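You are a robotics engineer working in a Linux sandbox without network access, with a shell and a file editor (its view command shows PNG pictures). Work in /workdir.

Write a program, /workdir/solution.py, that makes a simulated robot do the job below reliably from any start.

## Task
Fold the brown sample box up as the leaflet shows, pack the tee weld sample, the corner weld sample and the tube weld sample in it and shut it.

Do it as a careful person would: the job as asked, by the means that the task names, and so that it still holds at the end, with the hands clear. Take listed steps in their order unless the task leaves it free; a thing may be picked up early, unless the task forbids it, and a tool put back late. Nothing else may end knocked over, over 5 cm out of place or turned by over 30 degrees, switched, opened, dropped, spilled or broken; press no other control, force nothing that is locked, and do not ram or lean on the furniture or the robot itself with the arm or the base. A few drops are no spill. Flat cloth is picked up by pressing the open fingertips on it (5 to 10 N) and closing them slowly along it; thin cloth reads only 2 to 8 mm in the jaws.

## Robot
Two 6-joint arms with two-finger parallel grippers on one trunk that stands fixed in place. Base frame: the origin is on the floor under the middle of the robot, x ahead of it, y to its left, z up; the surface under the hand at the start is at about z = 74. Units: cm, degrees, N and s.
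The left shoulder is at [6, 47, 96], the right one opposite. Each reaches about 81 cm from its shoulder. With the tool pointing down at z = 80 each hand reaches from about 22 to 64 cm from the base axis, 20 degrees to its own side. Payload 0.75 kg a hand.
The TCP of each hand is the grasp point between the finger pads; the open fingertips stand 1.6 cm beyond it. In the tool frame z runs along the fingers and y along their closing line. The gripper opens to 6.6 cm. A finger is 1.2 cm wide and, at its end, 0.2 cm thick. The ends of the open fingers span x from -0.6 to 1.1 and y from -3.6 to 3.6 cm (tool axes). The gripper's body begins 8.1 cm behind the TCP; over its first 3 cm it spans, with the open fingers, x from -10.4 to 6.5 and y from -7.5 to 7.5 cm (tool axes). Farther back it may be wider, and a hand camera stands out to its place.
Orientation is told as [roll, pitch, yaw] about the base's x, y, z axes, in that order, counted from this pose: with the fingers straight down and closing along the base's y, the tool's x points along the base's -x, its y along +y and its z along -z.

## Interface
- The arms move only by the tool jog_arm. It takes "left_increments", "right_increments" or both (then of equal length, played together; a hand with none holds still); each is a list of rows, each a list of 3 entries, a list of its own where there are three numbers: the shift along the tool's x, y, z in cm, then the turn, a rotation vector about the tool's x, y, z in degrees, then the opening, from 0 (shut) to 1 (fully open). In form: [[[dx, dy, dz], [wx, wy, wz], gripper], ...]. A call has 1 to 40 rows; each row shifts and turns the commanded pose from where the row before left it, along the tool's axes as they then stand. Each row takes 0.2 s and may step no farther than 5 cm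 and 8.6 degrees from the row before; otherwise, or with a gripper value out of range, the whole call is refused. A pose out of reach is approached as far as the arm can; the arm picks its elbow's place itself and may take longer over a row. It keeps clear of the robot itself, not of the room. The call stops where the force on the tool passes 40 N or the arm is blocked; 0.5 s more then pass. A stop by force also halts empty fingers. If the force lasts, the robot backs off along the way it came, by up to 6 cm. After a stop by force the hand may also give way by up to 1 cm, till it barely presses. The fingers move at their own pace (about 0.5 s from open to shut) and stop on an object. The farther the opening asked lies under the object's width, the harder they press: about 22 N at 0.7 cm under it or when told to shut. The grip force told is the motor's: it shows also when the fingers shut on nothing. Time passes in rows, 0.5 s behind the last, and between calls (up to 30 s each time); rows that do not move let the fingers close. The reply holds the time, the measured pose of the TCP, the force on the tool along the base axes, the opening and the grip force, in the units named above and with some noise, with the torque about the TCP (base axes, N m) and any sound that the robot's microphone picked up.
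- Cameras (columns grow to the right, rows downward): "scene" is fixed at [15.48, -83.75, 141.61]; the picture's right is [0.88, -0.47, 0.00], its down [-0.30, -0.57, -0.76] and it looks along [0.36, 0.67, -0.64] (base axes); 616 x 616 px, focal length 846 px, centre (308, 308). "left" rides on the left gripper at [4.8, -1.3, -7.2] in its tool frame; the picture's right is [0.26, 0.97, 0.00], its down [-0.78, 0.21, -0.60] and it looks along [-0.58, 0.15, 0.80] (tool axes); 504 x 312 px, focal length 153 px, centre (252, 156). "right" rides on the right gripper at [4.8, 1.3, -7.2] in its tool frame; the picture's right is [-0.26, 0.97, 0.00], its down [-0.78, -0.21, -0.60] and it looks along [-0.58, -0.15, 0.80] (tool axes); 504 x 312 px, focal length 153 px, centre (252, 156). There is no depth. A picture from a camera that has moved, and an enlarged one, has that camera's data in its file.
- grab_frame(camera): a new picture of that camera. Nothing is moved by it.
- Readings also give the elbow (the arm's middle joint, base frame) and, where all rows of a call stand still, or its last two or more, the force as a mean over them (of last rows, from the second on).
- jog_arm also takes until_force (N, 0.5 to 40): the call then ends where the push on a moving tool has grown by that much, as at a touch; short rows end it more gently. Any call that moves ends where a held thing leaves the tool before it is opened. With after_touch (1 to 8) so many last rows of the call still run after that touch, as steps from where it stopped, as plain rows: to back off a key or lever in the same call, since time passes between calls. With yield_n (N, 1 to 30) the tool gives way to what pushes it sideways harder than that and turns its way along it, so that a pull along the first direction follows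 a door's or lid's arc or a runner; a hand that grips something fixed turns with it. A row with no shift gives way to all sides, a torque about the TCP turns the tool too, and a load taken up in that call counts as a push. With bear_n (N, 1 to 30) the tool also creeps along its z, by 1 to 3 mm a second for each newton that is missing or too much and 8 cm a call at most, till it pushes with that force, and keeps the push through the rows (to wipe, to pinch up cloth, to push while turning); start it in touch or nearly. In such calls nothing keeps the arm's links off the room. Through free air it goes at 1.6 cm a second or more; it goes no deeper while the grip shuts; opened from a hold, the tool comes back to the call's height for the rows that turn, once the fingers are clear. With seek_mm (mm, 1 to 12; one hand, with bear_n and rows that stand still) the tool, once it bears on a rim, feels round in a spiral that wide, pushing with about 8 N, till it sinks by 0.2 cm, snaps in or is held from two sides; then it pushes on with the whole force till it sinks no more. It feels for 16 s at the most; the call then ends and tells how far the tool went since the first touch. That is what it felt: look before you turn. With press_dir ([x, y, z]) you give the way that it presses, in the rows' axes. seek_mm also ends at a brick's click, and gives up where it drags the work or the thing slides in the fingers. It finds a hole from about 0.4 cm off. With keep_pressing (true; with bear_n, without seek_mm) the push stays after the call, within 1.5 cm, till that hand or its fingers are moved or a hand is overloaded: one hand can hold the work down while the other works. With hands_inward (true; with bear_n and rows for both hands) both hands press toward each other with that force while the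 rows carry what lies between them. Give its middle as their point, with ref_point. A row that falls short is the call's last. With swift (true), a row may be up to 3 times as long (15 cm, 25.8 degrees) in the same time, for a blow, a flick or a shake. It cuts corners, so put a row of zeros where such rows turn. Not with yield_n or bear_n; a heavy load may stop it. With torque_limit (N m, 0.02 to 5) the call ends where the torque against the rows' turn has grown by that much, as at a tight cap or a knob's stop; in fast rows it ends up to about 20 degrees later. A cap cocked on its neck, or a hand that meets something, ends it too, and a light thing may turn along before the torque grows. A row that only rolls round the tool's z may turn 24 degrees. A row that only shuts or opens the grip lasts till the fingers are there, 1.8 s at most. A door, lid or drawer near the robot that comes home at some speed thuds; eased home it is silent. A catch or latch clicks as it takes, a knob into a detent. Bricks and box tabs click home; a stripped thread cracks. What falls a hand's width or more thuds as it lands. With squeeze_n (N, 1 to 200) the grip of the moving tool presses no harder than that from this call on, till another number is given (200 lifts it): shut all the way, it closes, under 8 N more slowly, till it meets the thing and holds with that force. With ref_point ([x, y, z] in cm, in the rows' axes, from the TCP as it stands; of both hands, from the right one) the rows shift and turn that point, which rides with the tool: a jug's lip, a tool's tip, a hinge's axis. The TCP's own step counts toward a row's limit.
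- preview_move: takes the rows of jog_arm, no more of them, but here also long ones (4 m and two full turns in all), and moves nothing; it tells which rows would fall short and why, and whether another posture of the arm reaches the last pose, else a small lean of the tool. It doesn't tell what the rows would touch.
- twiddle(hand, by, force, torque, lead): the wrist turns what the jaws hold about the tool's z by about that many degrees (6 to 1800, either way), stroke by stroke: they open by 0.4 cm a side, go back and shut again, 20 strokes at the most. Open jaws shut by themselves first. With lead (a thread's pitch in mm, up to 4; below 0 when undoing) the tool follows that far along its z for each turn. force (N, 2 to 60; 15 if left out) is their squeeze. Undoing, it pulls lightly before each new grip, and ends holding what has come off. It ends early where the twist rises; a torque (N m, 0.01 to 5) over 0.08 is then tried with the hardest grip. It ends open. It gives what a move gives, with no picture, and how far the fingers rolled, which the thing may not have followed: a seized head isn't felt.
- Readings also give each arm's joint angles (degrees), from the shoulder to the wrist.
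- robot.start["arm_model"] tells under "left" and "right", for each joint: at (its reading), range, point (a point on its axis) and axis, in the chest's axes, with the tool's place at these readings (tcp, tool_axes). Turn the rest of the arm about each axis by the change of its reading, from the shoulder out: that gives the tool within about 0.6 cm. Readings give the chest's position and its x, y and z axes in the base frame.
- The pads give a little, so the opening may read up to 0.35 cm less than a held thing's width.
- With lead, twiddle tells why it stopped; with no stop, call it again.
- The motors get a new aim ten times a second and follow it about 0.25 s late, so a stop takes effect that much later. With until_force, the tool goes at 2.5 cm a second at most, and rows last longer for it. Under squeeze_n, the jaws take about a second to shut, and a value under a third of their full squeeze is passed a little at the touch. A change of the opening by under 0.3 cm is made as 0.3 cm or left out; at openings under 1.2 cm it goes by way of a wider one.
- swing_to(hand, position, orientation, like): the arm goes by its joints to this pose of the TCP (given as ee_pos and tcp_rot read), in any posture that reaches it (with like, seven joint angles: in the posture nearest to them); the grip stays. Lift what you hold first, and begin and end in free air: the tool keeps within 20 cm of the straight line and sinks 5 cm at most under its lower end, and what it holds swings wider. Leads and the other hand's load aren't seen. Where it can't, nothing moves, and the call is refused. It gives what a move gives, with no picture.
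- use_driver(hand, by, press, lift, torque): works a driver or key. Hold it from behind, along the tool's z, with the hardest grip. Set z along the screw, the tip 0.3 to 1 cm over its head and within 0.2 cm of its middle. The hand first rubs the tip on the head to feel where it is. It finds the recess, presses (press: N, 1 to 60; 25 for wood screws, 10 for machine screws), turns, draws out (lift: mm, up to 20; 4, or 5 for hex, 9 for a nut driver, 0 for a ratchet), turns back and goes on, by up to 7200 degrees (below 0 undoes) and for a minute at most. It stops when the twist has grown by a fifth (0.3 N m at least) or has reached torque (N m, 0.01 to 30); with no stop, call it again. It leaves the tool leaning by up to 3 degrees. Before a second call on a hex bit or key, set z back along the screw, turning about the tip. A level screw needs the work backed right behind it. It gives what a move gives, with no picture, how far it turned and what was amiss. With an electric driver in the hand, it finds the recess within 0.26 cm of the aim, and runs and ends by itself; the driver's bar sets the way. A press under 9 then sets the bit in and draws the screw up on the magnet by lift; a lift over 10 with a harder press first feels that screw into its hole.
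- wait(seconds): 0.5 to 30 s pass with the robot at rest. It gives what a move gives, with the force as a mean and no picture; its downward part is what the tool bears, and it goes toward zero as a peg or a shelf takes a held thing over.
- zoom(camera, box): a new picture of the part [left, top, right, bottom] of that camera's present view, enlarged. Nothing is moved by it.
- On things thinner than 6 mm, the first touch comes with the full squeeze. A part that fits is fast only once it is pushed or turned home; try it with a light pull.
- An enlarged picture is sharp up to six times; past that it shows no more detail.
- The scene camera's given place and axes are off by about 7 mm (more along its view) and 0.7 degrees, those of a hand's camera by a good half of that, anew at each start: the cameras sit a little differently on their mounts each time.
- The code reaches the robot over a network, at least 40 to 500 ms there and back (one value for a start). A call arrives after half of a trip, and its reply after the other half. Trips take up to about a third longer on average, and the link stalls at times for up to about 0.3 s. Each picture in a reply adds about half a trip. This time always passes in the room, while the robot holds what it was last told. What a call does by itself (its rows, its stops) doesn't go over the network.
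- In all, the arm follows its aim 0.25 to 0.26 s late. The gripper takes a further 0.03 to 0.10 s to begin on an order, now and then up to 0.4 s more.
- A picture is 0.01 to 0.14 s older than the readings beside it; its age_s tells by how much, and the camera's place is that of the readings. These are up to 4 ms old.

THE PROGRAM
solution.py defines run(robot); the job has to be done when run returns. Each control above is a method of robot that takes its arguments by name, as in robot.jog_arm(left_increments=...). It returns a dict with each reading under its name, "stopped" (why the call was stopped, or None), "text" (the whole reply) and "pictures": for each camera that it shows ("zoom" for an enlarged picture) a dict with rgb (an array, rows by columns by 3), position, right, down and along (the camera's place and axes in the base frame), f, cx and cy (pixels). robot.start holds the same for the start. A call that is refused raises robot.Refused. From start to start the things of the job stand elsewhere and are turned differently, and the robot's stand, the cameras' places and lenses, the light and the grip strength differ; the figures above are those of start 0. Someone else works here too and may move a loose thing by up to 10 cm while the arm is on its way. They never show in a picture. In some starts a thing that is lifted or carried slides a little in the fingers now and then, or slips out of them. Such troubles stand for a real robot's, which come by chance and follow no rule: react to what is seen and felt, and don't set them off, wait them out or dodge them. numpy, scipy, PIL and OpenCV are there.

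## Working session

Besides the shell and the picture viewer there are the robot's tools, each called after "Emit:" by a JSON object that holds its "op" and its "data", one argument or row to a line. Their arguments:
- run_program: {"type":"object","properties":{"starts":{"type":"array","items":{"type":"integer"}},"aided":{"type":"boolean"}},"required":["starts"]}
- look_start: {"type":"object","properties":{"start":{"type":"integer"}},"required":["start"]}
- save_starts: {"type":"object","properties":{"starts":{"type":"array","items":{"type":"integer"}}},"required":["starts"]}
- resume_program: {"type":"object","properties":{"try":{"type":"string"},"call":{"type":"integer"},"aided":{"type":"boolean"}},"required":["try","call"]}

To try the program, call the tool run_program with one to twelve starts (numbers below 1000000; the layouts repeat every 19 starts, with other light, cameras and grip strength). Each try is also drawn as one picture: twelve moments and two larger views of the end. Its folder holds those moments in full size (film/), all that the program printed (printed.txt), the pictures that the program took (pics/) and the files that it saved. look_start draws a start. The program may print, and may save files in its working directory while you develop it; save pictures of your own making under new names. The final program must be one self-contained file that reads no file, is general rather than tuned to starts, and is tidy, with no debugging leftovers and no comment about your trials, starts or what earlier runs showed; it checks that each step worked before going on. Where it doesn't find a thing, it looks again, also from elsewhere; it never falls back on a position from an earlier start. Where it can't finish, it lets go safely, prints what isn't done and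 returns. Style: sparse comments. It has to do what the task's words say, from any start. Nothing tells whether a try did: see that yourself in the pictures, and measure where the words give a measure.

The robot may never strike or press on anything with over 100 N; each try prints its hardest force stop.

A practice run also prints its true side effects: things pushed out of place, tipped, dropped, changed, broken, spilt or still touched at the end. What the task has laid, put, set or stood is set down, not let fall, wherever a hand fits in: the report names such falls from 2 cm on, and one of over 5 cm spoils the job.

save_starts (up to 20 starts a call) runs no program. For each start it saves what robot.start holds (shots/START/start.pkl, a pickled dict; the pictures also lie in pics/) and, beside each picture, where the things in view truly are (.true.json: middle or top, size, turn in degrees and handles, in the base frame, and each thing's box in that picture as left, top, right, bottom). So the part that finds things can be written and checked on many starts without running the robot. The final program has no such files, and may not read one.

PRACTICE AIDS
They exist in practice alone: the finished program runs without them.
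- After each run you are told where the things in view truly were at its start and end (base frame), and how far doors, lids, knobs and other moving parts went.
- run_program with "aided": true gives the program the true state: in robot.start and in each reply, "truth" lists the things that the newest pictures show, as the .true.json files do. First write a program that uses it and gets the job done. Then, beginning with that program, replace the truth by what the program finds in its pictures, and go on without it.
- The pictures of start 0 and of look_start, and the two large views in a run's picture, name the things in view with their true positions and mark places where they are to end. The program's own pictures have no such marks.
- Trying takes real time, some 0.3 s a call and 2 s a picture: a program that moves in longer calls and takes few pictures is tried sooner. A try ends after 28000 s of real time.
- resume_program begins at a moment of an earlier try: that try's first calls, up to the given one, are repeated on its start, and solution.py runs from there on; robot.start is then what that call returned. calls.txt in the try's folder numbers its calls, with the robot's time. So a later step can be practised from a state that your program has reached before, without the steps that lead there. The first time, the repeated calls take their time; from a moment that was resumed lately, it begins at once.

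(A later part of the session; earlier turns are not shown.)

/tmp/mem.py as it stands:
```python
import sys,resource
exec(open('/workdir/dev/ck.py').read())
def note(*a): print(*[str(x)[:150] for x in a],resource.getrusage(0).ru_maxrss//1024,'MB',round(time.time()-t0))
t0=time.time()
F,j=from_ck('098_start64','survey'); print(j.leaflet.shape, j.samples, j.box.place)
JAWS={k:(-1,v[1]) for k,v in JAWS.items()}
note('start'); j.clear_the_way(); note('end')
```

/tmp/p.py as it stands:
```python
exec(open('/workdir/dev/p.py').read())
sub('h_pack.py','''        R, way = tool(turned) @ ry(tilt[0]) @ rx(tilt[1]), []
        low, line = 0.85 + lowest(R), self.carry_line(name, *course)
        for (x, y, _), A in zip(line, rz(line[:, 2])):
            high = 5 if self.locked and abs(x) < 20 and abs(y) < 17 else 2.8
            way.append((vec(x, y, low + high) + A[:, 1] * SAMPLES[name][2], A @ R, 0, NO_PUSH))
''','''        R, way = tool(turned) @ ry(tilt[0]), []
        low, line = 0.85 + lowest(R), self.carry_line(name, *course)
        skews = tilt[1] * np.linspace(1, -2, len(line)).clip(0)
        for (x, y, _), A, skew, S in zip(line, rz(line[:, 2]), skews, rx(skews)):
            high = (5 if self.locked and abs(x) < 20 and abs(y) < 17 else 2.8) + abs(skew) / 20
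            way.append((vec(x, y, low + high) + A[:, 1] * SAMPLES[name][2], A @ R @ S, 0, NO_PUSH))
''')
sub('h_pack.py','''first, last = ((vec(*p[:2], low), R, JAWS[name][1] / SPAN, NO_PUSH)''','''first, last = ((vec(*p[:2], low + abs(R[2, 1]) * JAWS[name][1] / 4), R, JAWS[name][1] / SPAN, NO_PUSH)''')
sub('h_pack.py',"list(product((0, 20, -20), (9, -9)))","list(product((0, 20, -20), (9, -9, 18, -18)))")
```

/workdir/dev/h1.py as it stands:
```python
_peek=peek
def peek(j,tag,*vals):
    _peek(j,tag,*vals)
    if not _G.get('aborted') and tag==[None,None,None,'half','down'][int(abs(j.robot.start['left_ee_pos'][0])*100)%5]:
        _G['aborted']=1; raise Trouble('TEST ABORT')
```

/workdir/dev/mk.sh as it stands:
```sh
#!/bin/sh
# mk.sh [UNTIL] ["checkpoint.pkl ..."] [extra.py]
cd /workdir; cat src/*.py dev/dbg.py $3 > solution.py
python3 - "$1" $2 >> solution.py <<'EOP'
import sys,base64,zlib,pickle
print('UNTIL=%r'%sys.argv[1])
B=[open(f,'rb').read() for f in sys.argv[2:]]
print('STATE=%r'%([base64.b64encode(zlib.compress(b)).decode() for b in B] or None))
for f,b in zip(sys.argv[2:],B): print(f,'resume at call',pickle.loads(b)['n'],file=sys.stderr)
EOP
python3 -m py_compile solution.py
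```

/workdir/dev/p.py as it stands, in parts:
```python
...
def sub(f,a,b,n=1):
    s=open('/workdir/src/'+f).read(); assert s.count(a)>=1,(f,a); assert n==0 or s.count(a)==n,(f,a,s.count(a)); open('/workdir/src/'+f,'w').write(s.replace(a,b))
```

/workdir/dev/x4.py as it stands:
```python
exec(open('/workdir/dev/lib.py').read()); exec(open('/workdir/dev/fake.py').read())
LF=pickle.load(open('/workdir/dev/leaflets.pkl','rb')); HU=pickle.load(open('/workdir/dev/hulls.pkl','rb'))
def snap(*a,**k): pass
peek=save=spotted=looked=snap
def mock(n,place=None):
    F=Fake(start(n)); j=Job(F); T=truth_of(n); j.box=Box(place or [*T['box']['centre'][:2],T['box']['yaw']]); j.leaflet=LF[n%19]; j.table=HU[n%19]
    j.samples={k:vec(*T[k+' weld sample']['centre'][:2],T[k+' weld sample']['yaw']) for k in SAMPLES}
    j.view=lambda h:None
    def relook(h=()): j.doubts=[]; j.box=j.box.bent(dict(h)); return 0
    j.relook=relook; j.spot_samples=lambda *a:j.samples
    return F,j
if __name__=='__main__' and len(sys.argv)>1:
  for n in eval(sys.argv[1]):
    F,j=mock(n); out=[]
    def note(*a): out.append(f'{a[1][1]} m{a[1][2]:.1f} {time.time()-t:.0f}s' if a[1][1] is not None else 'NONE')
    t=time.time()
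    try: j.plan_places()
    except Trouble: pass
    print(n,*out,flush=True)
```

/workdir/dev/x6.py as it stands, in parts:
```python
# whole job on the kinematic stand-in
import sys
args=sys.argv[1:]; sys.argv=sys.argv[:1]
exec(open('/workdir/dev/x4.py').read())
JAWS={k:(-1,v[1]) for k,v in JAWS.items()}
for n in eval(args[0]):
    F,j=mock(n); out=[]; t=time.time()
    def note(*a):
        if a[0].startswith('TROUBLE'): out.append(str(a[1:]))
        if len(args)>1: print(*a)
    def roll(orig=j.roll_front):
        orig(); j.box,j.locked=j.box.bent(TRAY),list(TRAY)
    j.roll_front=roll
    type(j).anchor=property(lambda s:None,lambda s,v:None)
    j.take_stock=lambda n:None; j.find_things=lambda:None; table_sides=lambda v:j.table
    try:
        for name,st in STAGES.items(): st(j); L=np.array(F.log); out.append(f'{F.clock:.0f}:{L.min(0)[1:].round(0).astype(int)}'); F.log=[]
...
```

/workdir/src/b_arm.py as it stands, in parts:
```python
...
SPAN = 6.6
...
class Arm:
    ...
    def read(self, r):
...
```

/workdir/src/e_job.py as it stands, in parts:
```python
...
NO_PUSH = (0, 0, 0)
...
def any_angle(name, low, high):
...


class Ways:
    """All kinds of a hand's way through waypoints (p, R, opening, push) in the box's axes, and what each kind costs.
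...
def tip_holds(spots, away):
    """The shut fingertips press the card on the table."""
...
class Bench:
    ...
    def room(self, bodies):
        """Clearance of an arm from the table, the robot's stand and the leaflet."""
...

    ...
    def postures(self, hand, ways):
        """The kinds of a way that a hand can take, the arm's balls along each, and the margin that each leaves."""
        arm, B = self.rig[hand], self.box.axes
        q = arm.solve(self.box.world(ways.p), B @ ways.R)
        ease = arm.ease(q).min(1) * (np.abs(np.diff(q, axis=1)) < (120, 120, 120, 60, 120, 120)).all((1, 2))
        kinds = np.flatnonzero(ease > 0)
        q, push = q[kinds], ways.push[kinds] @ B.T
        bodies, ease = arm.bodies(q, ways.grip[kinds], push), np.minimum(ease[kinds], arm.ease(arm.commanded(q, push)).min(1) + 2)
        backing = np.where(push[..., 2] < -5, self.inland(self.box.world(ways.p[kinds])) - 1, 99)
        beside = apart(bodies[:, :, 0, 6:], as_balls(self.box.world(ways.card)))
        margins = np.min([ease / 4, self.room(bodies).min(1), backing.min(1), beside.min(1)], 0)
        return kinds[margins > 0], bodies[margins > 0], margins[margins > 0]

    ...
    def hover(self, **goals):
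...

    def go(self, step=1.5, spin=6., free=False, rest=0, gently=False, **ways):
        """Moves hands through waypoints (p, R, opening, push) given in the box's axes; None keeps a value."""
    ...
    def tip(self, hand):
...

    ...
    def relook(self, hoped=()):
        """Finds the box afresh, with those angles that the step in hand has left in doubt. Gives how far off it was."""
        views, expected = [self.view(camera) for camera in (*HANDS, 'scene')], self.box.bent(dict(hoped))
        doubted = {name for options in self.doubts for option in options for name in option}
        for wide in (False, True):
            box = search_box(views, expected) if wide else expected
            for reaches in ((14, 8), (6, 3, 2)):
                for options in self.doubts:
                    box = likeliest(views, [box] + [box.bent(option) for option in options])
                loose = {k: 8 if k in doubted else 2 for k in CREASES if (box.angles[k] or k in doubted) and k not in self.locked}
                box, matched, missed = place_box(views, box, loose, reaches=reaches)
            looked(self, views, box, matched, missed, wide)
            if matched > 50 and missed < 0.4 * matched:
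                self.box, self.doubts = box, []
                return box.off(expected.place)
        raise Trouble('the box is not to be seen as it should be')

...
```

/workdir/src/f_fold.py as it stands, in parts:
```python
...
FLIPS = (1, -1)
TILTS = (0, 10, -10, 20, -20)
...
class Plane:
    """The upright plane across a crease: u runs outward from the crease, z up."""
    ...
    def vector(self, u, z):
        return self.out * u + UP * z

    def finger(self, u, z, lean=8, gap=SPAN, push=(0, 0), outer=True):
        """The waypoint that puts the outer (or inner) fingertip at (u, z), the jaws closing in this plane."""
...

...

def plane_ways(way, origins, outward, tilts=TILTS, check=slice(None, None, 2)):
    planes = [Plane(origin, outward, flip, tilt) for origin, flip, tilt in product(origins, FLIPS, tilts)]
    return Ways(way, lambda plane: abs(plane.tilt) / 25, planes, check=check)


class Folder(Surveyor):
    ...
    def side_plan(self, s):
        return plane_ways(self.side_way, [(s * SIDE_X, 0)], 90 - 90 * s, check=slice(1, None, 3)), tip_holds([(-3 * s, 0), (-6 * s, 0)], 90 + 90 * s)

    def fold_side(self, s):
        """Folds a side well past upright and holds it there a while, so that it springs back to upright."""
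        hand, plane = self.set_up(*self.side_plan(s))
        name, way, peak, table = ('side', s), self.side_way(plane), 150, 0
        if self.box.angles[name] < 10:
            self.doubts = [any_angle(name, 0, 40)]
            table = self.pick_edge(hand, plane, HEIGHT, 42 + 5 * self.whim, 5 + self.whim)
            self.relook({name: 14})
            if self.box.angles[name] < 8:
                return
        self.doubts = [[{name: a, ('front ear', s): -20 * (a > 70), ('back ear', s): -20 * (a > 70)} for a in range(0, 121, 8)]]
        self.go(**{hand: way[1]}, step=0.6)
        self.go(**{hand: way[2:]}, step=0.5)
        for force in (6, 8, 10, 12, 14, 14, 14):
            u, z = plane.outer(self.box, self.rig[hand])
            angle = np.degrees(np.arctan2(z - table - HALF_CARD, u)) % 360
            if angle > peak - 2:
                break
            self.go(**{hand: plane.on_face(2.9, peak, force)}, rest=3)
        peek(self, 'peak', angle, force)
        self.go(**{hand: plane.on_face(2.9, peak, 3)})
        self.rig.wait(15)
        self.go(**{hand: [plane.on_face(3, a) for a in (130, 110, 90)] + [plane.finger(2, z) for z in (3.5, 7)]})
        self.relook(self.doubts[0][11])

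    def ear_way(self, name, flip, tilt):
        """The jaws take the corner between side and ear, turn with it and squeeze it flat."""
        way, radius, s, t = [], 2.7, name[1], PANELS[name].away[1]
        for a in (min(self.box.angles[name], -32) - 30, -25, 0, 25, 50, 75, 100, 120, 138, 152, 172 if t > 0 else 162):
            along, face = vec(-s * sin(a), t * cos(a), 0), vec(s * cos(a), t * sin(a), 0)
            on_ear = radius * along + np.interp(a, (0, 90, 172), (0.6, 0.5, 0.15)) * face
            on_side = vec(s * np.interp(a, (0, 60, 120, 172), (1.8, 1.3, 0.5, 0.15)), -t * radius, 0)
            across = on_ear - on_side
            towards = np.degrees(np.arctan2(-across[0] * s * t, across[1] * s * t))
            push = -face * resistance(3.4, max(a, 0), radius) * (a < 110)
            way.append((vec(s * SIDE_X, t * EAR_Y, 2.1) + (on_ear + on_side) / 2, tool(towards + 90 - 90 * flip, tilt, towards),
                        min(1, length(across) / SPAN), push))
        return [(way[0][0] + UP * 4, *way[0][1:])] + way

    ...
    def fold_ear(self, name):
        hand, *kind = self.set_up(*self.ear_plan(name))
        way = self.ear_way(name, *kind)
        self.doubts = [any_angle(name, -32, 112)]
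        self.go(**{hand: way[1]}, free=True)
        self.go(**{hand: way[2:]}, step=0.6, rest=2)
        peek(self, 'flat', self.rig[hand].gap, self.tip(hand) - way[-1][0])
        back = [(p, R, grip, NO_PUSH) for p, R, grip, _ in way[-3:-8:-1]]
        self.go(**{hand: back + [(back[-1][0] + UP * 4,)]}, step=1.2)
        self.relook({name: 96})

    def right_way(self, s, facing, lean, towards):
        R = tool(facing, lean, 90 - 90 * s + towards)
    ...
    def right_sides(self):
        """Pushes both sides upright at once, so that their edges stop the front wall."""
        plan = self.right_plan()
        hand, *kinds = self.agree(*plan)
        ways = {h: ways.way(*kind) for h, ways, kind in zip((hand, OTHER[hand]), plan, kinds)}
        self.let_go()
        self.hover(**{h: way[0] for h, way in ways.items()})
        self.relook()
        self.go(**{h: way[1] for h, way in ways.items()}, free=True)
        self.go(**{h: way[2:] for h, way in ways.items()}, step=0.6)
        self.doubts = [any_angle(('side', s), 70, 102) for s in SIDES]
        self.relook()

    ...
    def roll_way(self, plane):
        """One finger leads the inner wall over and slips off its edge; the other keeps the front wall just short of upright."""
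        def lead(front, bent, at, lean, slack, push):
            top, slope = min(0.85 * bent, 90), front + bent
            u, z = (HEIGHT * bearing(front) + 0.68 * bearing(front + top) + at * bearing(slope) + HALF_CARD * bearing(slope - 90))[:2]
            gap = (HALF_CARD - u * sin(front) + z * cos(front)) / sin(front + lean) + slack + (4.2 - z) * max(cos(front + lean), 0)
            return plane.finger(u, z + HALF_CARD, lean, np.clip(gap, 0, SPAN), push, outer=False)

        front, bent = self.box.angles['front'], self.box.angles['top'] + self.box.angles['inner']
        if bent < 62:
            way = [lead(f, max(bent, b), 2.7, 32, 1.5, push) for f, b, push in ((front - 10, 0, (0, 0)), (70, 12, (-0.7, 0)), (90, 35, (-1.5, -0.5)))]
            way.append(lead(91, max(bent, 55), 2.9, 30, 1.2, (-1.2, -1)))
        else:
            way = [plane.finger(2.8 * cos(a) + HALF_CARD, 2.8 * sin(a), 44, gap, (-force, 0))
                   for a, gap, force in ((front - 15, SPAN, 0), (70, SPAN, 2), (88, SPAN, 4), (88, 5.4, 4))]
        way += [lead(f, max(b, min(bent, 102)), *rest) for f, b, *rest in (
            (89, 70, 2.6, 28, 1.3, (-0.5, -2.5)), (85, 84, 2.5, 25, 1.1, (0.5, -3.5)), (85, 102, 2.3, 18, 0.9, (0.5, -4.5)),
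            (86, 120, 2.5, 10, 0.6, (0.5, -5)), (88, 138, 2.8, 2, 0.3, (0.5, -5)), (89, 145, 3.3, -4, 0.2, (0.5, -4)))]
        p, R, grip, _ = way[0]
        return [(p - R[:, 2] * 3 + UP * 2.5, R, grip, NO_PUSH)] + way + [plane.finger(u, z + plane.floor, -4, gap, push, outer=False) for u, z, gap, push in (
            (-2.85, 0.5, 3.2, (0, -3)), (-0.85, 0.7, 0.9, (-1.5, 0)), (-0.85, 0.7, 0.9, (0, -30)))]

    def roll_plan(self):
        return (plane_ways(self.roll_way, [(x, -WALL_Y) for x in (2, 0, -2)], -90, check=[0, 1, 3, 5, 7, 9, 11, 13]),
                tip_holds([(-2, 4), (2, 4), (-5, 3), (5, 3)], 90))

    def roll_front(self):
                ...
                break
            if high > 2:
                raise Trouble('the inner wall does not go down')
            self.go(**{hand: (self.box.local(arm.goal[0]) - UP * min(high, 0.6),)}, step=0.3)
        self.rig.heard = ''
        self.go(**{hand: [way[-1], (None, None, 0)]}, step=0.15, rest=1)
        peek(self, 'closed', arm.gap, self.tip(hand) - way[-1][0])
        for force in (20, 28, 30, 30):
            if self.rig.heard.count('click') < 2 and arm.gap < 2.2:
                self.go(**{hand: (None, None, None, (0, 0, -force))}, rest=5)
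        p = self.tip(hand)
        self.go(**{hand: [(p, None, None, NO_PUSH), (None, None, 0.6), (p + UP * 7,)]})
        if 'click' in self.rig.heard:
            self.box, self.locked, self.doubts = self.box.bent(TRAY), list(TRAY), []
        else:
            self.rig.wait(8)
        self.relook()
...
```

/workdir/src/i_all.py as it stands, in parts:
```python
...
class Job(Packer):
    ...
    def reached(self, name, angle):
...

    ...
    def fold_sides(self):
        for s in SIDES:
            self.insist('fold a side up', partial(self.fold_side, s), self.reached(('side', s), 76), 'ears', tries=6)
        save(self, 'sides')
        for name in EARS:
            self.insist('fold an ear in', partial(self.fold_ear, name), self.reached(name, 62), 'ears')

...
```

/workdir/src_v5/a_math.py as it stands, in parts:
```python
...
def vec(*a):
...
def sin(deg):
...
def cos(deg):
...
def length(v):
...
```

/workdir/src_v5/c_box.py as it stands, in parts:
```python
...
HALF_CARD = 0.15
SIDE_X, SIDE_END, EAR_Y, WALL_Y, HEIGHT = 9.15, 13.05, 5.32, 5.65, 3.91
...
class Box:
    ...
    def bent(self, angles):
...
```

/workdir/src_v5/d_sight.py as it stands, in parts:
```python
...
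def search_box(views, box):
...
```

```bash
cd /workdir; cat > /tmp/e.py <<'E'
exec(open('/workdir/dev/p.py').read())
sub('e_job.py', """        margins = np.min([ease / 4, self.room(bodies).min(1), backing.min(1), beside.min(1)], 0)
""", """        room = np.concatenate([self.room(some) for some in np.array_split(bodies, len(bodies) // 60 + 1)])
        margins = np.min([ease / 4, room.min(1), backing.min(1), beside.min(1)], 0)
""")
sub('e_job.py', """        doubted = {name for options in self.doubts for option in options for name in option}
        for wide in (False, True):
            box = search_box(views, expected) if wide else expected
            for reaches in ((14, 8), (6, 3, 2)):
                for options in self.doubts:
""", """        slack = [any_angle(name, int(a) - 48, int(a) + 24) for name, a in expected.angles.items() if abs(a) > 10 and name not in self.locked]
        for wide, doubts in ((False, self.doubts), (True, self.doubts), (True, self.doubts + slack)):
            box = search_box(views, expected) if wide else expected
            doubted = {name for options in doubts for option in options for name in option}
            for reaches in ((14, 8), (6, 3, 2)):
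                for options in doubts:
""")
sub('f_fold.py', """def plane_ways(way, origins, outward, tilts=TILTS, check=slice(None, None, 2)):
    planes = [Plane(origin, outward, flip, tilt) for origin, flip, tilt in product(origins, FLIPS, tilts)]
    return Ways(way, lambda plane: abs(plane.tilt) / 25, planes, check=check)
""", """def plane_ways(way, origins, outward, tilts=TILTS, check=slice(None, None, 2), dislike=0.04):
    planes = [Plane(origin, outward, flip, tilt) for origin, flip, tilt in product(origins, FLIPS, tilts)]
    return Ways(way, lambda plane: abs(plane.tilt) * dislike, planes, check=check)
""")
sub('f_fold.py', """        return plane_ways(self.side_way, [(s * SIDE_X, 0)], 90 - 90 * s, check=slice(1, None, 3)), tip_holds([(-3 * s, 0), (-6 * s, 0)], 90 + 90 * s)
""", """        return (plane_ways(self.side_way, [(s * SIDE_X, 0)], 90 - 90 * s, check=slice(1, None, 3), dislike=0.09),
                tip_holds([(-3 * s, 0), (-6 * s, 0)], 90 + 90 * s))
""")
sub('f_fold.py', "HEIGHT, 42 + 5 * self.whim, 5 + self.whim)", "HEIGHT, 42, min(5 + 2 * self.whim, 9))")
sub('i_all.py', "self.reached(('side', s), 76), 'ears', tries=6)", "self.reached(('side', s), 76), 'ears', tries=9)")
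sub('f_fold.py', '''"""The jaws take the corner between side and ear, turn with it and squeeze it flat."""''',
 '''"""The jaws take the corner between side and ear, turn with it and squeeze it flat. They rise, to keep the ear off the card."""''')
sub('f_fold.py', "vec(s * SIDE_X, t * EAR_Y, 2.1) + (on_ear + on_side) / 2", "vec(s * SIDE_X, t * EAR_Y, np.interp(a, (-25, 75), (1.1, 2.3))) + (on_ear + on_side) / 2")
sub('f_fold.py', """        self.go(**{hand: way[2:]}, step=0.6, rest=2)
        peek(self, 'flat', self.rig[hand].gap, self.tip(hand) - way[-1][0])
""", """        self.go(**{hand: way[2:] + [(None, None, 0)] * (name[0] == 'back ear')}, step=0.6, rest=2)
        peek(self, 'flat', self.rig[hand].gap, self.tip(hand) - way[-1][0])
        folded = self.rig[hand].gap > 0.4 and length(self.tip(hand) - way[-1][0]) < 2
""")
sub('f_fold.py', "        self.relook({name: 96})\n\n    def right_way", "        self.relook({name: 96 if folded else 0})\n        if not folded:\n            self.box = self.box.bent({name: min(self.box.angles[name], 30)})\n\n    def right_way")
sub('f_fold.py', """        self.hover(**{h: way[0] for h, way in ways.items()})
        self.relook()
""", """        self.hover(**{h: way[0] for h, way in ways.items()})
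        self.doubts = [any_angle('front', 32, 96)]
        self.relook()
""")
s=open('/workdir/src/f_fold.py').read()
a=s.index("        front, bent = self.box.angles['front']"); b=s.index("    def roll_plan")
s=s[:a]+'''        front, bent = self.box.angles['front'], min(self.box.angles['top'] + self.box.angles['inner'], 100)
        if bent < 62:
            way = [lead(f, max(b, bent), *rest) for f, b, *rest in (
                (min(front, 50) - 10, 0, 2.7, 32, 1.5, (0, 0)), (70, 12, 2.7, 32, 1.5, (-0.7, 0)), (90, 35, 2.7, 32, 1.5, (-1.5, -0.5)),
                (91, 55, 2.9, 30, 1.2, (-1.2, -1)), (89, 70, 2.6, 28, 1.3, (-0.5, -2.5)), (85, 84, 2.5, 25, 1.1, (0.5, -3.5)))]
        else:  # the top is creased already, so the outer finger has to stand the wall up
            way = [plane.finger(2.7 * cos(a) + HALF_CARD, 2.7 * sin(a), 44, gap, (-force, 0))
                   for a, gap, force in ((min(front, 55) - 10, SPAN, 0), (70, SPAN, 2), (88, SPAN, 4), (88, 5.4, 4))]
            way += [lead(89, bent, 2.5, 36, 0.2, (-3, -1)), lead(88, bent + 15, 2.5, 28, 0.4, (-1.5, -3.5))]
        way += [lead(f, max(b, bent + 22), *rest) for f, b, *rest in (
            (85, 102, 2.3, 18, 0.9, (0.5, -4.5)), (86, 120, 2.5, 10, 0.6, (0.5, -5)),
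            (88, 138, 2.8, 2, 0.3, (0.5, -5)), (89, 145, 3.3, -4, 0.2, (0.5, -4)))]
        p, R, grip, _ = way[0]
        way[:0] = [(p + plane.vector(2.2, z), R, grip, NO_PUSH) for z in (5, 0.5)]
        return way + [plane.finger(u, z + plane.floor, -4, gap, push, outer=False) for u, z, gap, push in (
            (-2.85, 0.5, 3.2, (0, -3)), (-0.85, 0.7, 0.9, (-1.5, 0)), (-0.85, 0.7, 0.9, (0, -30)))]

'''+s[b:]
open('/workdir/src/f_fold.py','w').write(s)
sub('f_fold.py', "check=[0, 1, 3, 5, 7, 9, 11, 13])", "check=[0, 1, 4, 6, 8, 10, 12, 14])")
sub('f_fold.py', """        self.go(**{hand: way[1]}, free=True)
        self.go(**{hand: way[2:4]}, step=0.5, spin=4)  # debug
        peek(self, 'up', self.tip(hand) - way[3][0])
        self.go(**{hand: way[4:7]}, step=0.5, spin=4)
        peek(self, 'over', self.tip(hand) - way[6][0], arm.gap - way[6][2] * SPAN)
        self.go(**{hand: way[7:-3]}, step=0.4, spin=4)  # debug
""", """        self.go(**{hand: way[1]}, free=True)
        self.go(**{hand: way[2:5]}, step=0.5, spin=4)
        peek(self, 'up', self.tip(hand) - way[4][0])
        self.go(**{hand: way[5:8]}, step=0.5, spin=4)
        peek(self, 'over', self.tip(hand) - way[7][0], arm.gap - way[7][2] * SPAN)
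        self.go(**{hand: way[8:-3]}, step=0.4, spin=4)
""")
sub('f_fold.py', "and arm.gap < 2.2:", "and 0.55 < arm.gap < 2.2:")
E
python3 /tmp/e.py; python3 /tmp/mem.py | tail -1; python3 /tmp/c.py "[0,1,4,7,9,10,14]"; cat /tmp/c.py
```

```text
end 256 MB 4
0 ears [ 37.5  -5.  -42. ] m1.1 11s front [ 43.5   1.5 -52. ] m1.3 13s roll [ 39.5  -2.5 -44. ] m2.0 13s back [ 38.   0. -36.] m1.6 14s leaves [ 32.5  -6.  -42. ] m1.6 16s lid [ 35.  -1. -33.] m2.0 16s
1 ears [ 37.5  -5.  -42. ] m1.1 6s front [ 43.5   1.5 -52. ] m1.3 9s roll [ 39.5  -2.5 -44. ] m2.0 9s back [ 38.   0. -36.] m1.6 10s leaves [ 32.5  -6.  -48. ] m1.4 11s lid [ 35.  -1. -33.] m2.0 11s
4 ears [ 37.5  -5.  -42. ] m1.1 6s front [ 43.5   1.5 -52. ] m1.3 9s roll [ 39.5  -2.5 -44. ] m2.0 9s back [ 38.   0. -36.] m1.6 10s leaves [ 32.5  -6.  -42. ] m1.6 11s lid [ 35.  -1. -33.] m2.0 11s
7 ears [ 37.5  -5.  -48. ] m0.8 11s front [ 43.5   1.5 -52. ] m1.3 14s roll [ 39.5  -2.5 -44. ] m2.0 14s back [ 38.   0. -36.] m1.6 15s leaves [ 32.5  -6.  -42. ] m1.6 17s lid [ 35.  -1. -33.] m2.0 17s
9 ears [ 37.5  -5.  -36. ] m0.5 10s front [ 43.5   4.5 -46. ] m0.8 12s roll [ 38.   -2.5 -38. ] m1.6 12s back [ 38.   0. -36.] m1.6 14s leaves [ 32.5  -6.  -42. ] m1.6 15s lid [ 35.  -1. -33.] m2.0 15s
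10 ears [ 36.   11.5 -54. ] m-1.7 4s front [ 43.5   1.5 -52. ] m1.3 6s roll [ 41.   2. -44.] m1.3 6s back [ 38.   0. -36.] m1.6 7s leaves [ 37.   6. -12.] m-0.2 12s lid [ 38.   2. -39.] m1.3 12s
14 ears [ 37.5  -5.  -48. ] m0.8 11s front [ 43.5   1.5 -52. ] m1.3 13s roll [ 39.5  -2.5 -44. ] m2.0 13s back [ 38.   0. -36.] m1.6 14s leaves [ 32.5  -6.  -42. ] m1.6 15s lid [ 35.  -1. -33.] m2.0 15s
import sys
args=sys.argv[1:]; sys.argv=sys.argv[:1]
exec(open('/workdir/dev/x4.py').read())
for n in eval(args[0]):
    F,j=mock(n); out=[]
    def note(*a): out.append(f'{a[1]} {a[2][1]} m{a[2][0]:.1f} {time.time()-t:.0f}s' if a[2][1] is not None else 'NONE')
    t=time.time()
    try: j.plan_places()
    except Trouble: pass
    print(n,*out,flush=True)
```

```bash
cd /workdir; python3 dev/x6.py "[1,9,10]"; dev/mk.sh "" "" dev/h1.py
```

```text
1 17s 71:[13 15 12  5  4] GAVE UP could not fold an ear in
9 18s 95:[ 6  9 11  3  4] GAVE UP could not fold an ear in
10 12s 52:[10 17  9  5  4] GAVE UP could not fold an ear in
```

```bash
cd /workdir; grep -n "gap" dev/fake.py; sed -i -E "s/(_finger_gap'\]?[:=] ?)([^,;}]+)/\1max(0.6,\2)/" dev/fake.py; grep -n "gap" dev/fake.py; python3 dev/x6.py "[1,9,10]"
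```

```text
11:            r[h+'_ee_pos']=list(p); r[h+'_tcp_rot']=Rotation.from_matrix(R@DOWN.T).as_euler('xyz',degrees=True); r[h+'_joint angles']=[k*q[0],q[1],0,q[2],k*q[3],q[4],k*q[5]]; r[h+'_finger_gap']=6.6*s.g[h]; r[h+'_grip_force']=0
11:            r[h+'_ee_pos']=list(p); r[h+'_tcp_rot']=Rotation.from_matrix(R@DOWN.T).as_euler('xyz',degrees=True); r[h+'_joint angles']=[k*q[0],q[1],0,q[2],k*q[3],q[4],k*q[5]]; r[h+'_finger_gap']=max(0.6,6.6*s.g[h]); r[h+'_grip_force']=0
1 24s 71:[13 15 12  5  4] 237:[ 1 12  5  1  1] 353:[ 1  5  6 -1  3] 390:[ 3 10 26  1 11] 507:[ 2 11  6  2  0] 589:[ 4 16 14  7  6] 628:[ 2 23 15  5 10]
9 27s 95:[ 6  9 11  3  4] 270:[2 8 3 1 0] 411:[2 6 8 0 3] 445:[ 3  8 27  1 13] 563:[ 2 11  8  2  0] 650:[ 3 16  9  7  6] 688:[ 2 23 15  5 10]
10 20s 52:[10 17  9  5  4] 227:[ 2  4  0  1 -1] 340:[1 6 3 0 2] 384:[ 3  9 15  1  8] 499:[ 2  7 10  3  1] 580:[ 2 11 11  7  6] 622:[ 2 15 19  4 10]
```

Emit:
{"op": "run_program", "data": {
  "starts": [69,70,71,72,73,74,75,76,77,78,79,80],
  "aided": true
}}

```text
start 69: the program ran to its end; ended at 863 s after 580 calls; force stops 0; side effects: none; picture: runs/099_start69/film.png
truly, at the start (base frame, cm): brown sample box middle [46.5, -2.7, 74.1], turned 75.0 degrees; tee weld sample middle [27.7, 23.3, 75.0], turned -3.0 degrees; brown sample box inside top [46.3, -2.7, 74.3], turned 75.0 degrees; corner weld sample middle [43.9, 33.5, 75.0], turned -1.0 degrees; tube weld sample middle [29.0, -13.8, 75.0], turned 9.0 degrees; brown sample box left lid wing middle [29.4, -8.6, 74.1], turned to 0.0 degrees (shut 90.0, open 0.0); brown sample box lid middle [32.2, 1.1, 74.1], turned to -0.0 degrees (shut 90.0, open 0.0); brown sample box lid flap middle [25.8, 2.8, 74.1],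 turned to 0.0 degrees (shut 90.0, open 0.0); brown sample box left back ear middle [36.3, -11.5, 74.1], turned to 0.0 degrees (shut 90.0, open 0.0); brown sample box back wall middle [39.1, -0.8, 74.1], turned to -0.0 degrees (shut 90.0, open 0.0); brown sample box left side middle [43.6, -13.5, 74.1], turned to 0.0 degrees (shut 90.0, open 0.0); brown sample box right lid wing middle [34.6, 10.9, 74.1], turned to 0.0 degrees (shut 90.0, open 0.0); brown sample box right back ear middle [42.0, 9.9, 74.1], turned to 0.0 degrees (shut 90.0, open 0.0); brown sample box right side middle [49.3, 8.0, 74.1], turned to 0.0 degrees (shut 90.0, open 0.0); brown sample box left front ear middle [51.1, -15.4, 74.1], turned to -0.0 degrees (shut 90.0, open 0.0); brown sample box front wall middle [53.8, -4.7, 74.1], turned to -0.0 degrees (shut 90.0, open 0.0)
truly, at the end (base frame, cm): brown sample box middle [33.8, -2.4, 74.1], turned -34.0 degrees; brown sample box inside top [33.9, -2.3, 74.3], turned -34.0 degrees; brown sample box wall top middle [30.8, -6.9, 78.1], turned to 80.6 degrees (shut 90.0, open 0.0); brown sample box front wall middle [30.7, -7.1, 76.1], turned to 89.3 degrees (shut 90.0, open 0.0); brown sample box inner wall middle [31.0, -6.5, 76.2], turned to 98.3 degrees (shut 90.0, open 0.0); brown sample box lid flap middle [31.3, -6.2, 76.3], turned to 84.8 degrees (shut 90.0, open 0.0); brown sample box left back ear middle [31.1, 5.9, 76.0], turned to 89.3 degrees (shut 90.0, open 0.0); brown sample box right side middle [41.4, -7.5, 76.1], turned to 90.2 degrees (shut 90.0, open 0.0); brown sample box left lid wing middle [27.0, 2.7, 76.5], turned to 97.4 degrees (shut 90.0, open 0.0); brown sample box left side middle [26.2, 2.7, 76.1], turned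 to 91.0 degrees (shut 90.0, open 0.0); brown sample box lid middle [34.2, -1.8, 77.9], turned to 94.5 degrees (shut 90.0, open 0.0); brown sample box back wall middle [37.0, 2.4, 76.1], turned to 86.9 degrees (shut 90.0, open 0.0)
truly, parts that move: brown sample box left lid wing turns from 90 (shut) to 0 (open) degrees: 0 at the start, 0 to 172 on the way, 97.4 at the end; brown sample box lid turns from 90 (shut) to 0 (open) degrees: -0 at the start, -4.9 to 94.6 on the way, 94.5 at the end; brown sample box lid flap turns from 90 (shut) to 0 (open) degrees: 0 at the start, 0 to 118.5 on the way, 84.8 at the end; brown sample box left back ear turns from 90 (shut) to 0 (open) degrees: 0 at the start, -62.5 to 172 on the way, 89.3 at the end; brown sample box back wall turns from 90 (shut) to 0 (open) degrees: -0 at the start, -0.2 to 90.8 on the way, 86.9 at the end; brown sample box left side turns from 90 (shut) to 0 (open) degrees: 0 at the start, -0.1 to 155.2 on the way, 91 at the end; brown sample box right lid wing turns from 90 (shut) to 0 (open) degrees: 0 at the start, 0 to 172 on the way, 96.9 at the end; brown sample box right back ear turns from 90 (shut) to 0 (open) degrees: 0 at the start, -68.1 to 172 on the way, 93.2 at the end

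start 70: the program ran to its end; ended at 975 s after 571 calls; force stops 3, the hardest at 40 N; side effects: none; picture: runs/099_start70/film.png
truly, at the start (base frame, cm): brown sample box middle [37.6, -10.2, 74.1], turned -102.0 degrees; tee weld sample middle [37.4, 15.7, 75.0], turned -55.0 degrees; brown sample box inside top [37.8, -10.3, 74.3], turned -102.0 degrees; corner weld sample middle [51.5, 9.7, 75.0], turned 161.0 degrees; tube weld sample middle [38.7, -29.1, 75.0], turned -5.0 degrees; brown sample box left front ear middle [32.4, 2.2, 74.1], turned to -0.0 degrees (shut 90.0, open 0.0); brown sample box left side middle [40.0, 0.6, 74.1], turned to 0.0 degrees (shut 90.0, open 0.0); brown sample box left back ear middle [47.3, -1.0, 74.1], turned to 0.0 degrees (shut 90.0, open 0.0); brown sample box front wall middle [30.2, -8.6, 74.1], turned to -0.0 degrees (shut 90.0, open 0.0); brown sample box wall top middle [27.9, -8.1, 74.1], turned to -0.0 degrees (shut 90.0, open 0.0); brown sample box inner wall middle [25.7, -7.7, 74.1], turned to -0.0 degrees (shut 90.0, open 0.0); brown sample box right front ear middle [27.7, -19.4, 74.1], turned to -0.0 degrees (shut 90.0, open 0.0); brown sample box right side middle [35.2, -21.1, 74.1], turned to 0.0 degrees (shut 90.0, open 0.0); brown sample box back wall middle [45.1, -11.9, 74.1], turned to -0.0 degrees (shut 90.0, open 0.0); brown sample box left lid wing middle [54.4, -3.5, 74.1], turned to 0.0 degrees (shut 90.0, open 0.0); brown sample box right back ear middle [42.6, -22.7, 74.1], turned to 0.0 degrees (shut 90.0, open 0.0)
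truly, at the end (base frame, cm): brown sample box middle [31.8, -6.6, 74.1], turned -42.0 degrees; tee weld sample middle [37.7, 29.8, 75.0], turned -53.0 degrees; brown sample box inside top [31.9, -6.5, 74.3], turned -42.0 degrees; corner weld sample middle [52.5, 27.3, 75.0], turned 161.0 degrees; tube weld sample middle [37.7, -32.6, 75.0], turned -5.0 degrees; brown sample box wall top middle [28.3, -10.6, 78.1], turned to 79.7 degrees (shut 90.0, open 0.0); brown sample box left lid wing middle [33.0, 7.5, 81.6], turned to 98.9 degrees (shut 90.0, open 0.0); brown sample box front wall middle [28.0, -10.9, 76.1], turned to 89.3 degrees (shut 90.0, open 0.0); brown sample box inner wall middle [28.5, -10.4, 76.3], turned to 99.1 degrees (shut 90.0, open 0.0); brown sample box right side middle [38.7, -12.7, 76.1], turned to 90.2 degrees (shut 90.0, open 0.0); brown sample box lid flap middle [42.1, 4.9, 85.5], turned to 61.2 degrees (shut 90.0, open 0.0); brown sample box right back ear middle [40.3, -7.6, 76.1], turned to 100.3 degrees (shut 90.0, open 0.0); brown sample box lid middle [39.9, 2.5, 80.4], turned to 0.0 degrees (shut 90.0, open 0.0); brown sample box left back ear middle [30.0, 1.7, 76.1], turned to 97.0 degrees (shut 90.0, open 0.0); brown sample box right lid wing middle [45.8, -3.8, 81.6], turned to 97.2 degrees (shut 90.0, open 0.0); brown sample box left side middle [25.0, -0.6, 76.1], turned to 90.2 degrees (shut 90.0, open 0.0)
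truly, parts that move: brown sample box left front ear turns from 90 (shut) to 0 (open) degrees: -0 at the start, -74.1 to 160.2 on the way, 89.5 at the end; brown sample box left side turns from 90 (shut) to 0 (open) degrees: 0 at the start, -0.2 to 159.3 on the way, 90.2 at the end; brown sample box left back ear turns from 90 (shut) to 0 (open) degrees: 0 at the start, -74.1 to 172 on the way, 97 at the end; brown sample box front wall turns from 90 (shut) to 0 (open) degrees: -0 at the start, -0.2 to 91.5 on the way, 89.3 at the end; brown sample box wall top turns from 90 (shut) to 0 (open) degrees: -0 at the start, -0 to 98.3 on the way, 79.7 at the end; brown sample box inner wall turns from 90 (shut) to 0 (open) degrees: -0 at the start, -0 to 110.7 on the way, 99.1 at the end; brown sample box right front ear turns from 90 (shut) to 0 (open) degrees: -0 at the start, -65.4 to 165 on the way, 89.5 at the end; brown sample box right side turns from 90 (shut) to 0 (open) degrees: 0 at the start, 0 to 155.8 on the way, 90.2 at the end

start 71: the program ran to its end; ended at 847 s after 581 calls; force stops 0; side effects: none; picture: runs/099_start71/film.png
truly, at the start (base frame, cm): brown sample box middle [39.4, -1.7, 74.1], turned 58.0 degrees; tee weld sample middle [52.8, 22.2, 75.0], turned 81.0 degrees; brown sample box inside top [39.3, -1.6, 74.3], turned 58.0 degrees; corner weld sample middle [34.3, 20.8, 75.0], turned 90.0 degrees; tube weld sample middle [44.7, -22.8, 75.0], turned 49.0 degrees; brown sample box right lid wing middle [32.0, 14.7, 74.1], turned to 0.0 degrees (shut 90.0, open 0.0); brown sample box right back ear middle [38.8, 11.7, 74.1], turned to 0.0 degrees (shut 90.0, open 0.0); brown sample box lid middle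 [26.9, 6.0, 74.1], turned to -0.0 degrees (shut 90.0, open 0.0); brown sample box lid flap middle [21.2, 9.5, 74.1], turned to -0.0 degrees (shut 90.0, open 0.0); brown sample box back wall middle [32.9, 2.3, 74.1], turned to -0.0 degrees (shut 90.0, open 0.0); brown sample box left back ear middle [27.2, -7.2, 74.1], turned to 0.0 degrees (shut 90.0, open 0.0); brown sample box left side middle [33.6, -11.2, 74.1], turned to 0.0 degrees (shut 90.0, open 0.0); brown sample box right side middle [45.3, 7.7, 74.1], turned to 0.0 degrees (shut 90.0, open 0.0); brown sample box left lid wing middle [21.4, -2.5, 74.1], turned to 0.0 degrees (shut 90.0, open 0.0); brown sample box left front ear middle [40.2, -15.2, 74.1], turned to 0.0 degrees (shut 90.0, open 0.0); brown sample box right front ear middle [51.8, 3.7, 74.1], turned to -0.0 degrees (shut 90.0, open 0.0)
truly, at the end (base frame, cm): brown sample box middle [33.2, -2.9, 74.1], turned -33.0 degrees; brown sample box inside top [33.2, -2.7, 74.3], turned -33.0 degrees; brown sample box wall top middle [30.2, -7.4, 78.1], turned to 80.0 degrees (shut 90.0, open 0.0); brown sample box front wall middle [30.1, -7.6, 76.1], turned to 89.3 degrees (shut 90.0, open 0.0); brown sample box inner wall middle [30.5, -7.0, 76.3], turned to 98.8 degrees (shut 90.0, open 0.0); brown sample box left back ear middle [30.3, 5.4, 76.1], turned to 89.3 degrees (shut 90.0, open 0.0); brown sample box right side middle [40.8, -7.8, 76.1], turned to 91.7 degrees (shut 90.0, open 0.0); brown sample box lid middle [33.5, -2.3, 77.7], turned to 96.4 degrees (shut 90.0, open 0.0); brown sample box left lid wing middle [26.3, 2.2, 76.3], turned to 96.5 degrees (shut 90.0, open 0.0); brown sample box left side middle [25.5, 2.1, 76.1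], turned to 89.8 degrees (shut 90.0, open 0.0); brown sample box back wall middle [36.3, 2.0, 76.1], turned to 87.1 degrees (shut 90.0, open 0.0)
truly, parts that move: brown sample box right lid wing turns from 90 (shut) to 0 (open) degrees: 0 at the start, 0 to 172 on the way, 97 at the end; brown sample box right back ear turns from 90 (shut) to 0 (open) degrees: 0 at the start, -58.5 to 172 on the way, 96.4 at the end; brown sample box lid turns from 90 (shut) to 0 (open) degrees: -0 at the start, -4.6 to 96.5 on the way, 96.4 at the end; brown sample box lid flap turns from 90 (shut) to 0 (open) degrees: -0 at the start, -0 to 118.6 on the way, 82.9 at the end; brown sample box back wall turns from 90 (shut) to 0 (open) degrees: -0 at the start, -1.9 to 91 on the way, 87.1 at the end; brown sample box left back ear turns from 90 (shut) to 0 (open) degrees: 0 at the start, -69.9 to 172 on the way, 89.3 at the end; brown sample box left side turns from 90 (shut) to 0 (open) degrees: 0 at the start, 0 to 158.1 on the way, 89.8 at the end; brown sample box right side turns from 90 (shut) to 0 (open) degrees: 0 at the start, -0.1 to 154.2 on the way, 91.7 at the end

start 72: the program ran to its end; ended at 931 s after 579 calls; force stops 1, the hardest at 40 N; side effects: none; picture: runs/099_start72/film.png
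truly, at the start (base frame, cm): brown sample box middle [40.6, -12.4, 74.1], turned -102.0 degrees; tee weld sample middle [41.3, 22.4, 75.0], turned 65.0 degrees; brown sample box inside top [40.7, -12.5, 74.3], turned -102.0 degrees; corner weld sample middle [41.3, 11.2, 75.0], turned -83.0 degrees; tube weld sample middle [30.3, -27.7, 75.0], turned 121.0 degrees; brown sample box left front ear middle [35.3, 0.0, 74.1], turned to -0.0 degrees (shut 90.0, open 0.0); brown sample box left side middle [42.9, -1.6, 74.1], turned to 0.0 degrees (shut 90.0, open 0.0); brown sample box wall top middle [30.9, -10.4, 74.1], turned to -0.0 degrees (shut 90.0, open 0.0); brown sample box front wall middle [33.1, -10.9, 74.1], turned to -0.0 degrees (shut 90.0, open 0.0); brown sample box inner wall middle [28.7, -9.9, 74.1], turned to 0.0 degrees (shut 90.0, open 0.0); brown sample box left back ear middle [50.2, -3.2, 74.1], turned to 0.0 degrees (shut 90.0, open 0.0); brown sample box right front ear middle [30.7, -21.7, 74.1], turned to -0.0 degrees (shut 90.0, open 0.0); brown sample box right side middle [38.2, -23.3, 74.1], turned to 0.0 degrees (shut 90.0, open 0.0); brown sample box back wall middle [48.0, -14.0, 74.1], turned to -0.0 degrees (shut 90.0, open 0.0); brown sample box right back ear middle [45.6, -24.9, 74.1], turned to 0.0 degrees (shut 90.0, open 0.0); brown sample box left lid wing middle [57.3, -5.7, 74.1], turned to 0.0 degrees (shut 90.0, open 0.0)
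truly, at the end (base frame, cm): brown sample box middle [33.4, -3.8, 74.1], turned -35.0 degrees; brown sample box inside top [33.5, -3.6, 74.3], turned -35.0 degrees; brown sample box wall top middle [30.3, -8.2, 78.1], turned to 79.1 degrees (shut 90.0, open 0.0); brown sample box front wall middle [30.1, -8.4, 76.1], turned to 89.4 degrees (shut 90.0, open 0.0); brown sample box inner wall middle [30.5, -7.8, 76.3], turned to 99.7 degrees (shut 90.0, open 0.0); brown sample box right side middle [40.8, -9.0, 76.1], turned to 91.9 degrees (shut 90.0, open 0.0); brown sample box lid middle [33.8, -3.2, 77.8], turned to 95.9 degrees (shut 90.0, open 0.0); brown sample box left lid wing middle [26.6, 1.6, 76.4], turned to 93.6 degrees (shut 90.0, open 0.0); brown sample box left side middle [25.9, 1.4, 76.1], turned to 92.0 degrees (shut 90.0, open 0.0); brown sample box back wall middle [36.7, 0.9, 76.1], turned to 87.0 degrees (shut 90.0, open 0.0)
truly, parts that move: brown sample box left front ear turns from 90 (shut) to 0 (open) degrees: -0 at the start, -66.1 to 158.1 on the way, 89.5 at the end; brown sample box left side turns from 90 (shut) to 0 (open) degrees: 0 at the start, -0.2 to 157.2 on the way, 92 at the end; brown sample box wall top turns from 90 (shut) to 0 (open) degrees: -0 at the start, -0 to 98.4 on the way, 79.1 at the end; brown sample box front wall turns from 90 (shut) to 0 (open) degrees: -0 at the start, -0.5 to 91.4 on the way, 89.4 at the end; brown sample box inner wall turns from 90 (shut) to 0 (open) degrees: 0 at the start, 0 to 110.3 on the way, 99.7 at the end; brown sample box left back ear turns from 90 (shut) to 0 (open) degrees: 0 at the start, -66 to 172 on the way, 89.5 at the end; brown sample box right front ear turns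 from 90 (shut) to 0 (open) degrees: -0 at the start, -71.2 to 167.1 on the way, 89.5 at the end; brown sample box right side turns from 90 (shut) to 0 (open) degrees: 0 at the start, -0.1 to 158.5 on the way, 91.9 at the end

start 73: the program ran to its end; ended at 866 s after 530 calls; force stops 0; side effects: none; picture: runs/099_start73/film.png
truly, at the start (base frame, cm): brown sample box middle [34.3, 2.6, 74.1], turned -97.0 degrees; tee weld sample middle [59.3, 14.1, 75.0], turned 152.0 degrees; brown sample box inside top [34.4, 2.6, 74.3], turned -97.0 degrees; corner weld sample middle [28.6, 19.8, 75.0], turned -7.0 degrees; tube weld sample middle [36.2, -28.5, 75.0], turned 78.0 degrees; brown sample box right back ear middle [40.5, -9.3, 74.1], turned to 0.0 degrees (shut 90.0, open 0.0); brown sample box right side middle [33.0, -8.4, 74.1], turned to 0.0 degrees (shut 90.0, open 0.0); brown sample box right lid wing middle [48.0, -9.2, 74.1], turned to 0.0 degrees (shut 90.0, open 0.0); brown sample box back wall middle [41.8, 1.7, 74.1], turned to -0.0 degrees (shut 90.0, open 0.0); brown sample box right front ear middle [25.3, -7.5, 74.1], turned to -0.0 degrees (shut 90.0, open 0.0); brown sample box lid middle [48.9, 0.9, 74.1], turned to -0.0 degrees (shut 90.0, open 0.0); brown sample box front wall middle [26.7, 3.5, 74.1], turned to -0.0 degrees (shut 90.0, open 0.0); brown sample box lid flap middle [55.5, 0.1, 74.1], turned to 0.0 degrees (shut 90.0, open 0.0); brown sample box left back ear middle [43.0, 12.7, 74.1], turned to 0.0 degrees (shut 90.0, open 0.0); brown sample box left side middle [35.5, 13.6, 74.1], turned to 0.0 degrees (shut 90.0, open 0.0); brown sample box wall top middle [24.4, 3.7, 74.1], turned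 to -0.0 degrees (shut 90.0, open 0.0)
truly, at the end (base frame, cm): brown sample box middle [33.5, -2.3, 74.1], turned -34.0 degrees; brown sample box inside top [33.6, -2.1, 74.3], turned -34.0 degrees; brown sample box wall top middle [30.5, -6.7, 78.1], turned to 80.2 degrees (shut 90.0, open 0.0); brown sample box front wall middle [30.3, -7.0, 76.1], turned to 89.3 degrees (shut 90.0, open 0.0); brown sample box left back ear middle [30.8, 6.0, 76.0], turned to 89.3 degrees (shut 90.0, open 0.0); brown sample box inner wall middle [30.7, -6.4, 76.3], turned to 98.6 degrees (shut 90.0, open 0.0); brown sample box lid flap middle [31.0, -6.0, 75.9], turned to 82.9 degrees (shut 90.0, open 0.0); brown sample box right side middle [41.1, -7.4, 76.1], turned to 89.8 degrees (shut 90.0, open 0.0); brown sample box left lid wing middle [26.7, 2.9, 76.3], turned to 98.1 degrees (shut 90.0, open 0.0); brown sample box right lid wing middle [40.8, -6.6, 76.3], turned to 99.0 degrees (shut 90.0, open 0.0); brown sample box left side middle [25.9, 2.8, 76.1], turned to 91.1 degrees (shut 90.0, open 0.0); brown sample box lid middle [33.9, -1.7, 77.7], turned to 96.5 degrees (shut 90.0, open 0.0); brown sample box back wall middle [36.7, 2.5, 76.1], turned to 87.1 degrees (shut 90.0, open 0.0)
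truly, parts that move: brown sample box right back ear turns from 90 (shut) to 0 (open) degrees: 0 at the start, -64 to 172 on the way, 100.1 at the end; brown sample box right side turns from 90 (shut) to 0 (open) degrees: 0 at the start, -0.1 to 156.6 on the way, 89.8 at the end; brown sample box right lid wing turns from 90 (shut) to 0 (open) degrees: 0 at the start, 0 to 172 on the way, 99 at the end; brown sample box back wall turns from 90 (shut) to 0 (open) degrees: -0 at the start, -1 to 91.1 on the way, 87.1 at the end; brown sample box right front ear turns from 90 (shut) to 0 (open) degrees: -0 at the start, -64 to 163.3 on the way, 89.5 at the end; brown sample box lid turns from 90 (shut) to 0 (open) degrees: -0 at the start, -2.1 to 96.5 on the way, 96.5 at the end; brown sample box front wall turns from 90 (shut) to 0 (open) degrees: -0 at the start, -0.2 to 91.6 on the way, 89.3 at the end; brown sample box lid flap turns from 90 (shut) to 0 (open) degrees: 0 at the start, 0 to 118.2 on the way, 82.9 at the end

start 74: the program ran to its end; ended at 853 s after 526 calls; force stops 0; side effects: none; picture: runs/099_start74/film.png
truly, at the start (base frame, cm): brown sample box middle [41.0, 4.3, 74.1], turned -63.0 degrees; tee weld sample middle [35.3, 31.4, 75.0], turned -142.0 degrees; brown sample box inside top [41.2, 4.4, 74.3], turned -63.0 degrees; corner weld sample middle [29.1, 25.3, 75.0], turned -23.0 degrees; tube weld sample middle [61.0, -7.0, 75.0], turned 22.0 degrees; brown sample box left back ear middle [42.7, 17.6, 74.1], turned to 0.0 degrees (shut 90.0, open 0.0); brown sample box front wall middle [34.2, 0.9, 74.1], turned to -0.0 degrees (shut 90.0, open 0.0); brown sample box wall top middle [32.2, -0.2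, 74.1], turned to -0.0 degrees (shut 90.0, open 0.0); brown sample box inner wall middle [30.2, -1.2, 74.1], turned to 0.0 degrees (shut 90.0, open 0.0); brown sample box left lid wing middle [49.8, 20.1, 74.1], turned to 0.0 degrees (shut 90.0, open 0.0); brown sample box right front ear middle [39.2, -9.1, 74.1], turned to -0.0 degrees (shut 90.0, open 0.0); brown sample box left side middle [36.0, 14.2, 74.1], turned to 0.0 degrees (shut 90.0, open 0.0); brown sample box right side middle [46.1, -5.6, 74.1], turned to 0.0 degrees (shut 90.0, open 0.0); brown sample box left front ear middle [29.1, 10.7, 74.1], turned to -0.0 degrees (shut 90.0, open 0.0); sample box leaflet middle [57.4, 48.3, 87.3], turned -51.0 degrees; brown sample box back wall middle [47.8, 7.8, 74.1], turned to -0.0 degrees (shut 90.0, open 0.0)
truly, at the end (base frame, cm): brown sample box middle [34.1, -1.6, 74.1], turned -36.0 degrees; brown sample box inside top [34.2, -1.5, 74.3], turned -36.0 degrees; brown sample box right front ear middle [36.4, -9.9, 76.1], turned to 89.5 degrees (shut 90.0, open 0.0); brown sample box wall top middle [30.9, -5.9, 78.0], turned to 92.7 degrees (shut 90.0, open 0.0); brown sample box front wall middle [30.7, -6.2, 76.1], turned to 89.2 degrees (shut 90.0, open 0.0); brown sample box inner wall middle [31.2, -5.6, 76.1], turned to 86.2 degrees (shut 90.0, open 0.0); brown sample box lid flap middle [31.4, -5.3, 75.9], turned to 82.7 degrees (shut 90.0, open 0.0); brown sample box right side middle [41.5, -6.9, 76.1], turned to 90.2 degrees (shut 90.0, open 0.0); brown sample box right lid wing middle [41.3, -6.1, 76.3], turned to 96.7 degrees (shut 90.0, open 0.0); brown sample box left lid wing middle [27.5, 3.8, 76.3], turned to 97.2 degrees (shut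 90.0, open 0.0); brown sample box left side middle [26.7, 3.7, 76.1], turned to 91.7 degrees (shut 90.0, open 0.0); brown sample box lid middle [34.5, -1.0, 77.7], turned to 96.6 degrees (shut 90.0, open 0.0); sample box leaflet middle [57.4, 48.3, 87.3], turned -51.0 degrees; brown sample box back wall middle [37.4, 3.1, 76.1], turned to 87.1 degrees (shut 90.0, open 0.0); brown sample box right back ear middle [42.8, -1.3, 76.1], turned to 89.3 degrees (shut 90.0, open 0.0)
truly, parts that move: brown sample box left back ear turns from 90 (shut) to 0 (open) degrees: 0 at the start, -68.6 to 172 on the way, 90.2 at the end; brown sample box front wall turns from 90 (shut) to 0 (open) degrees: -0 at the start, -0 to 91.6 on the way, 89.2 at the end; brown sample box wall top turns from 90 (shut) to 0 (open) degrees: -0 at the start, -0 to 98.6 on the way, 92.7 at the end; brown sample box inner wall turns from 90 (shut) to 0 (open) degrees: 0 at the start, 0 to 110.2 on the way, 86.2 at the end; brown sample box left lid wing turns from 90 (shut) to 0 (open) degrees: 0 at the start, 0 to 172 on the way, 97.2 at the end; brown sample box right front ear turns from 90 (shut) to 0 (open) degrees: -0 at the start, -70.3 to 166.9 on the way, 89.5 at the end; brown sample box left side turns from 90 (shut) to 0 (open) degrees: 0 at the start, 0 to 157.4 on the way, 91.7 at the end; brown sample box right side turns from 90 (shut) to 0 (open) degrees: 0 at the start, -0.1 to 158.2 on the way, 90.2 at the end

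start 75: the program ran to its end; ended at 1077 s after 643 calls; force stops 0; side effects: none; picture: runs/099_start75/film.png
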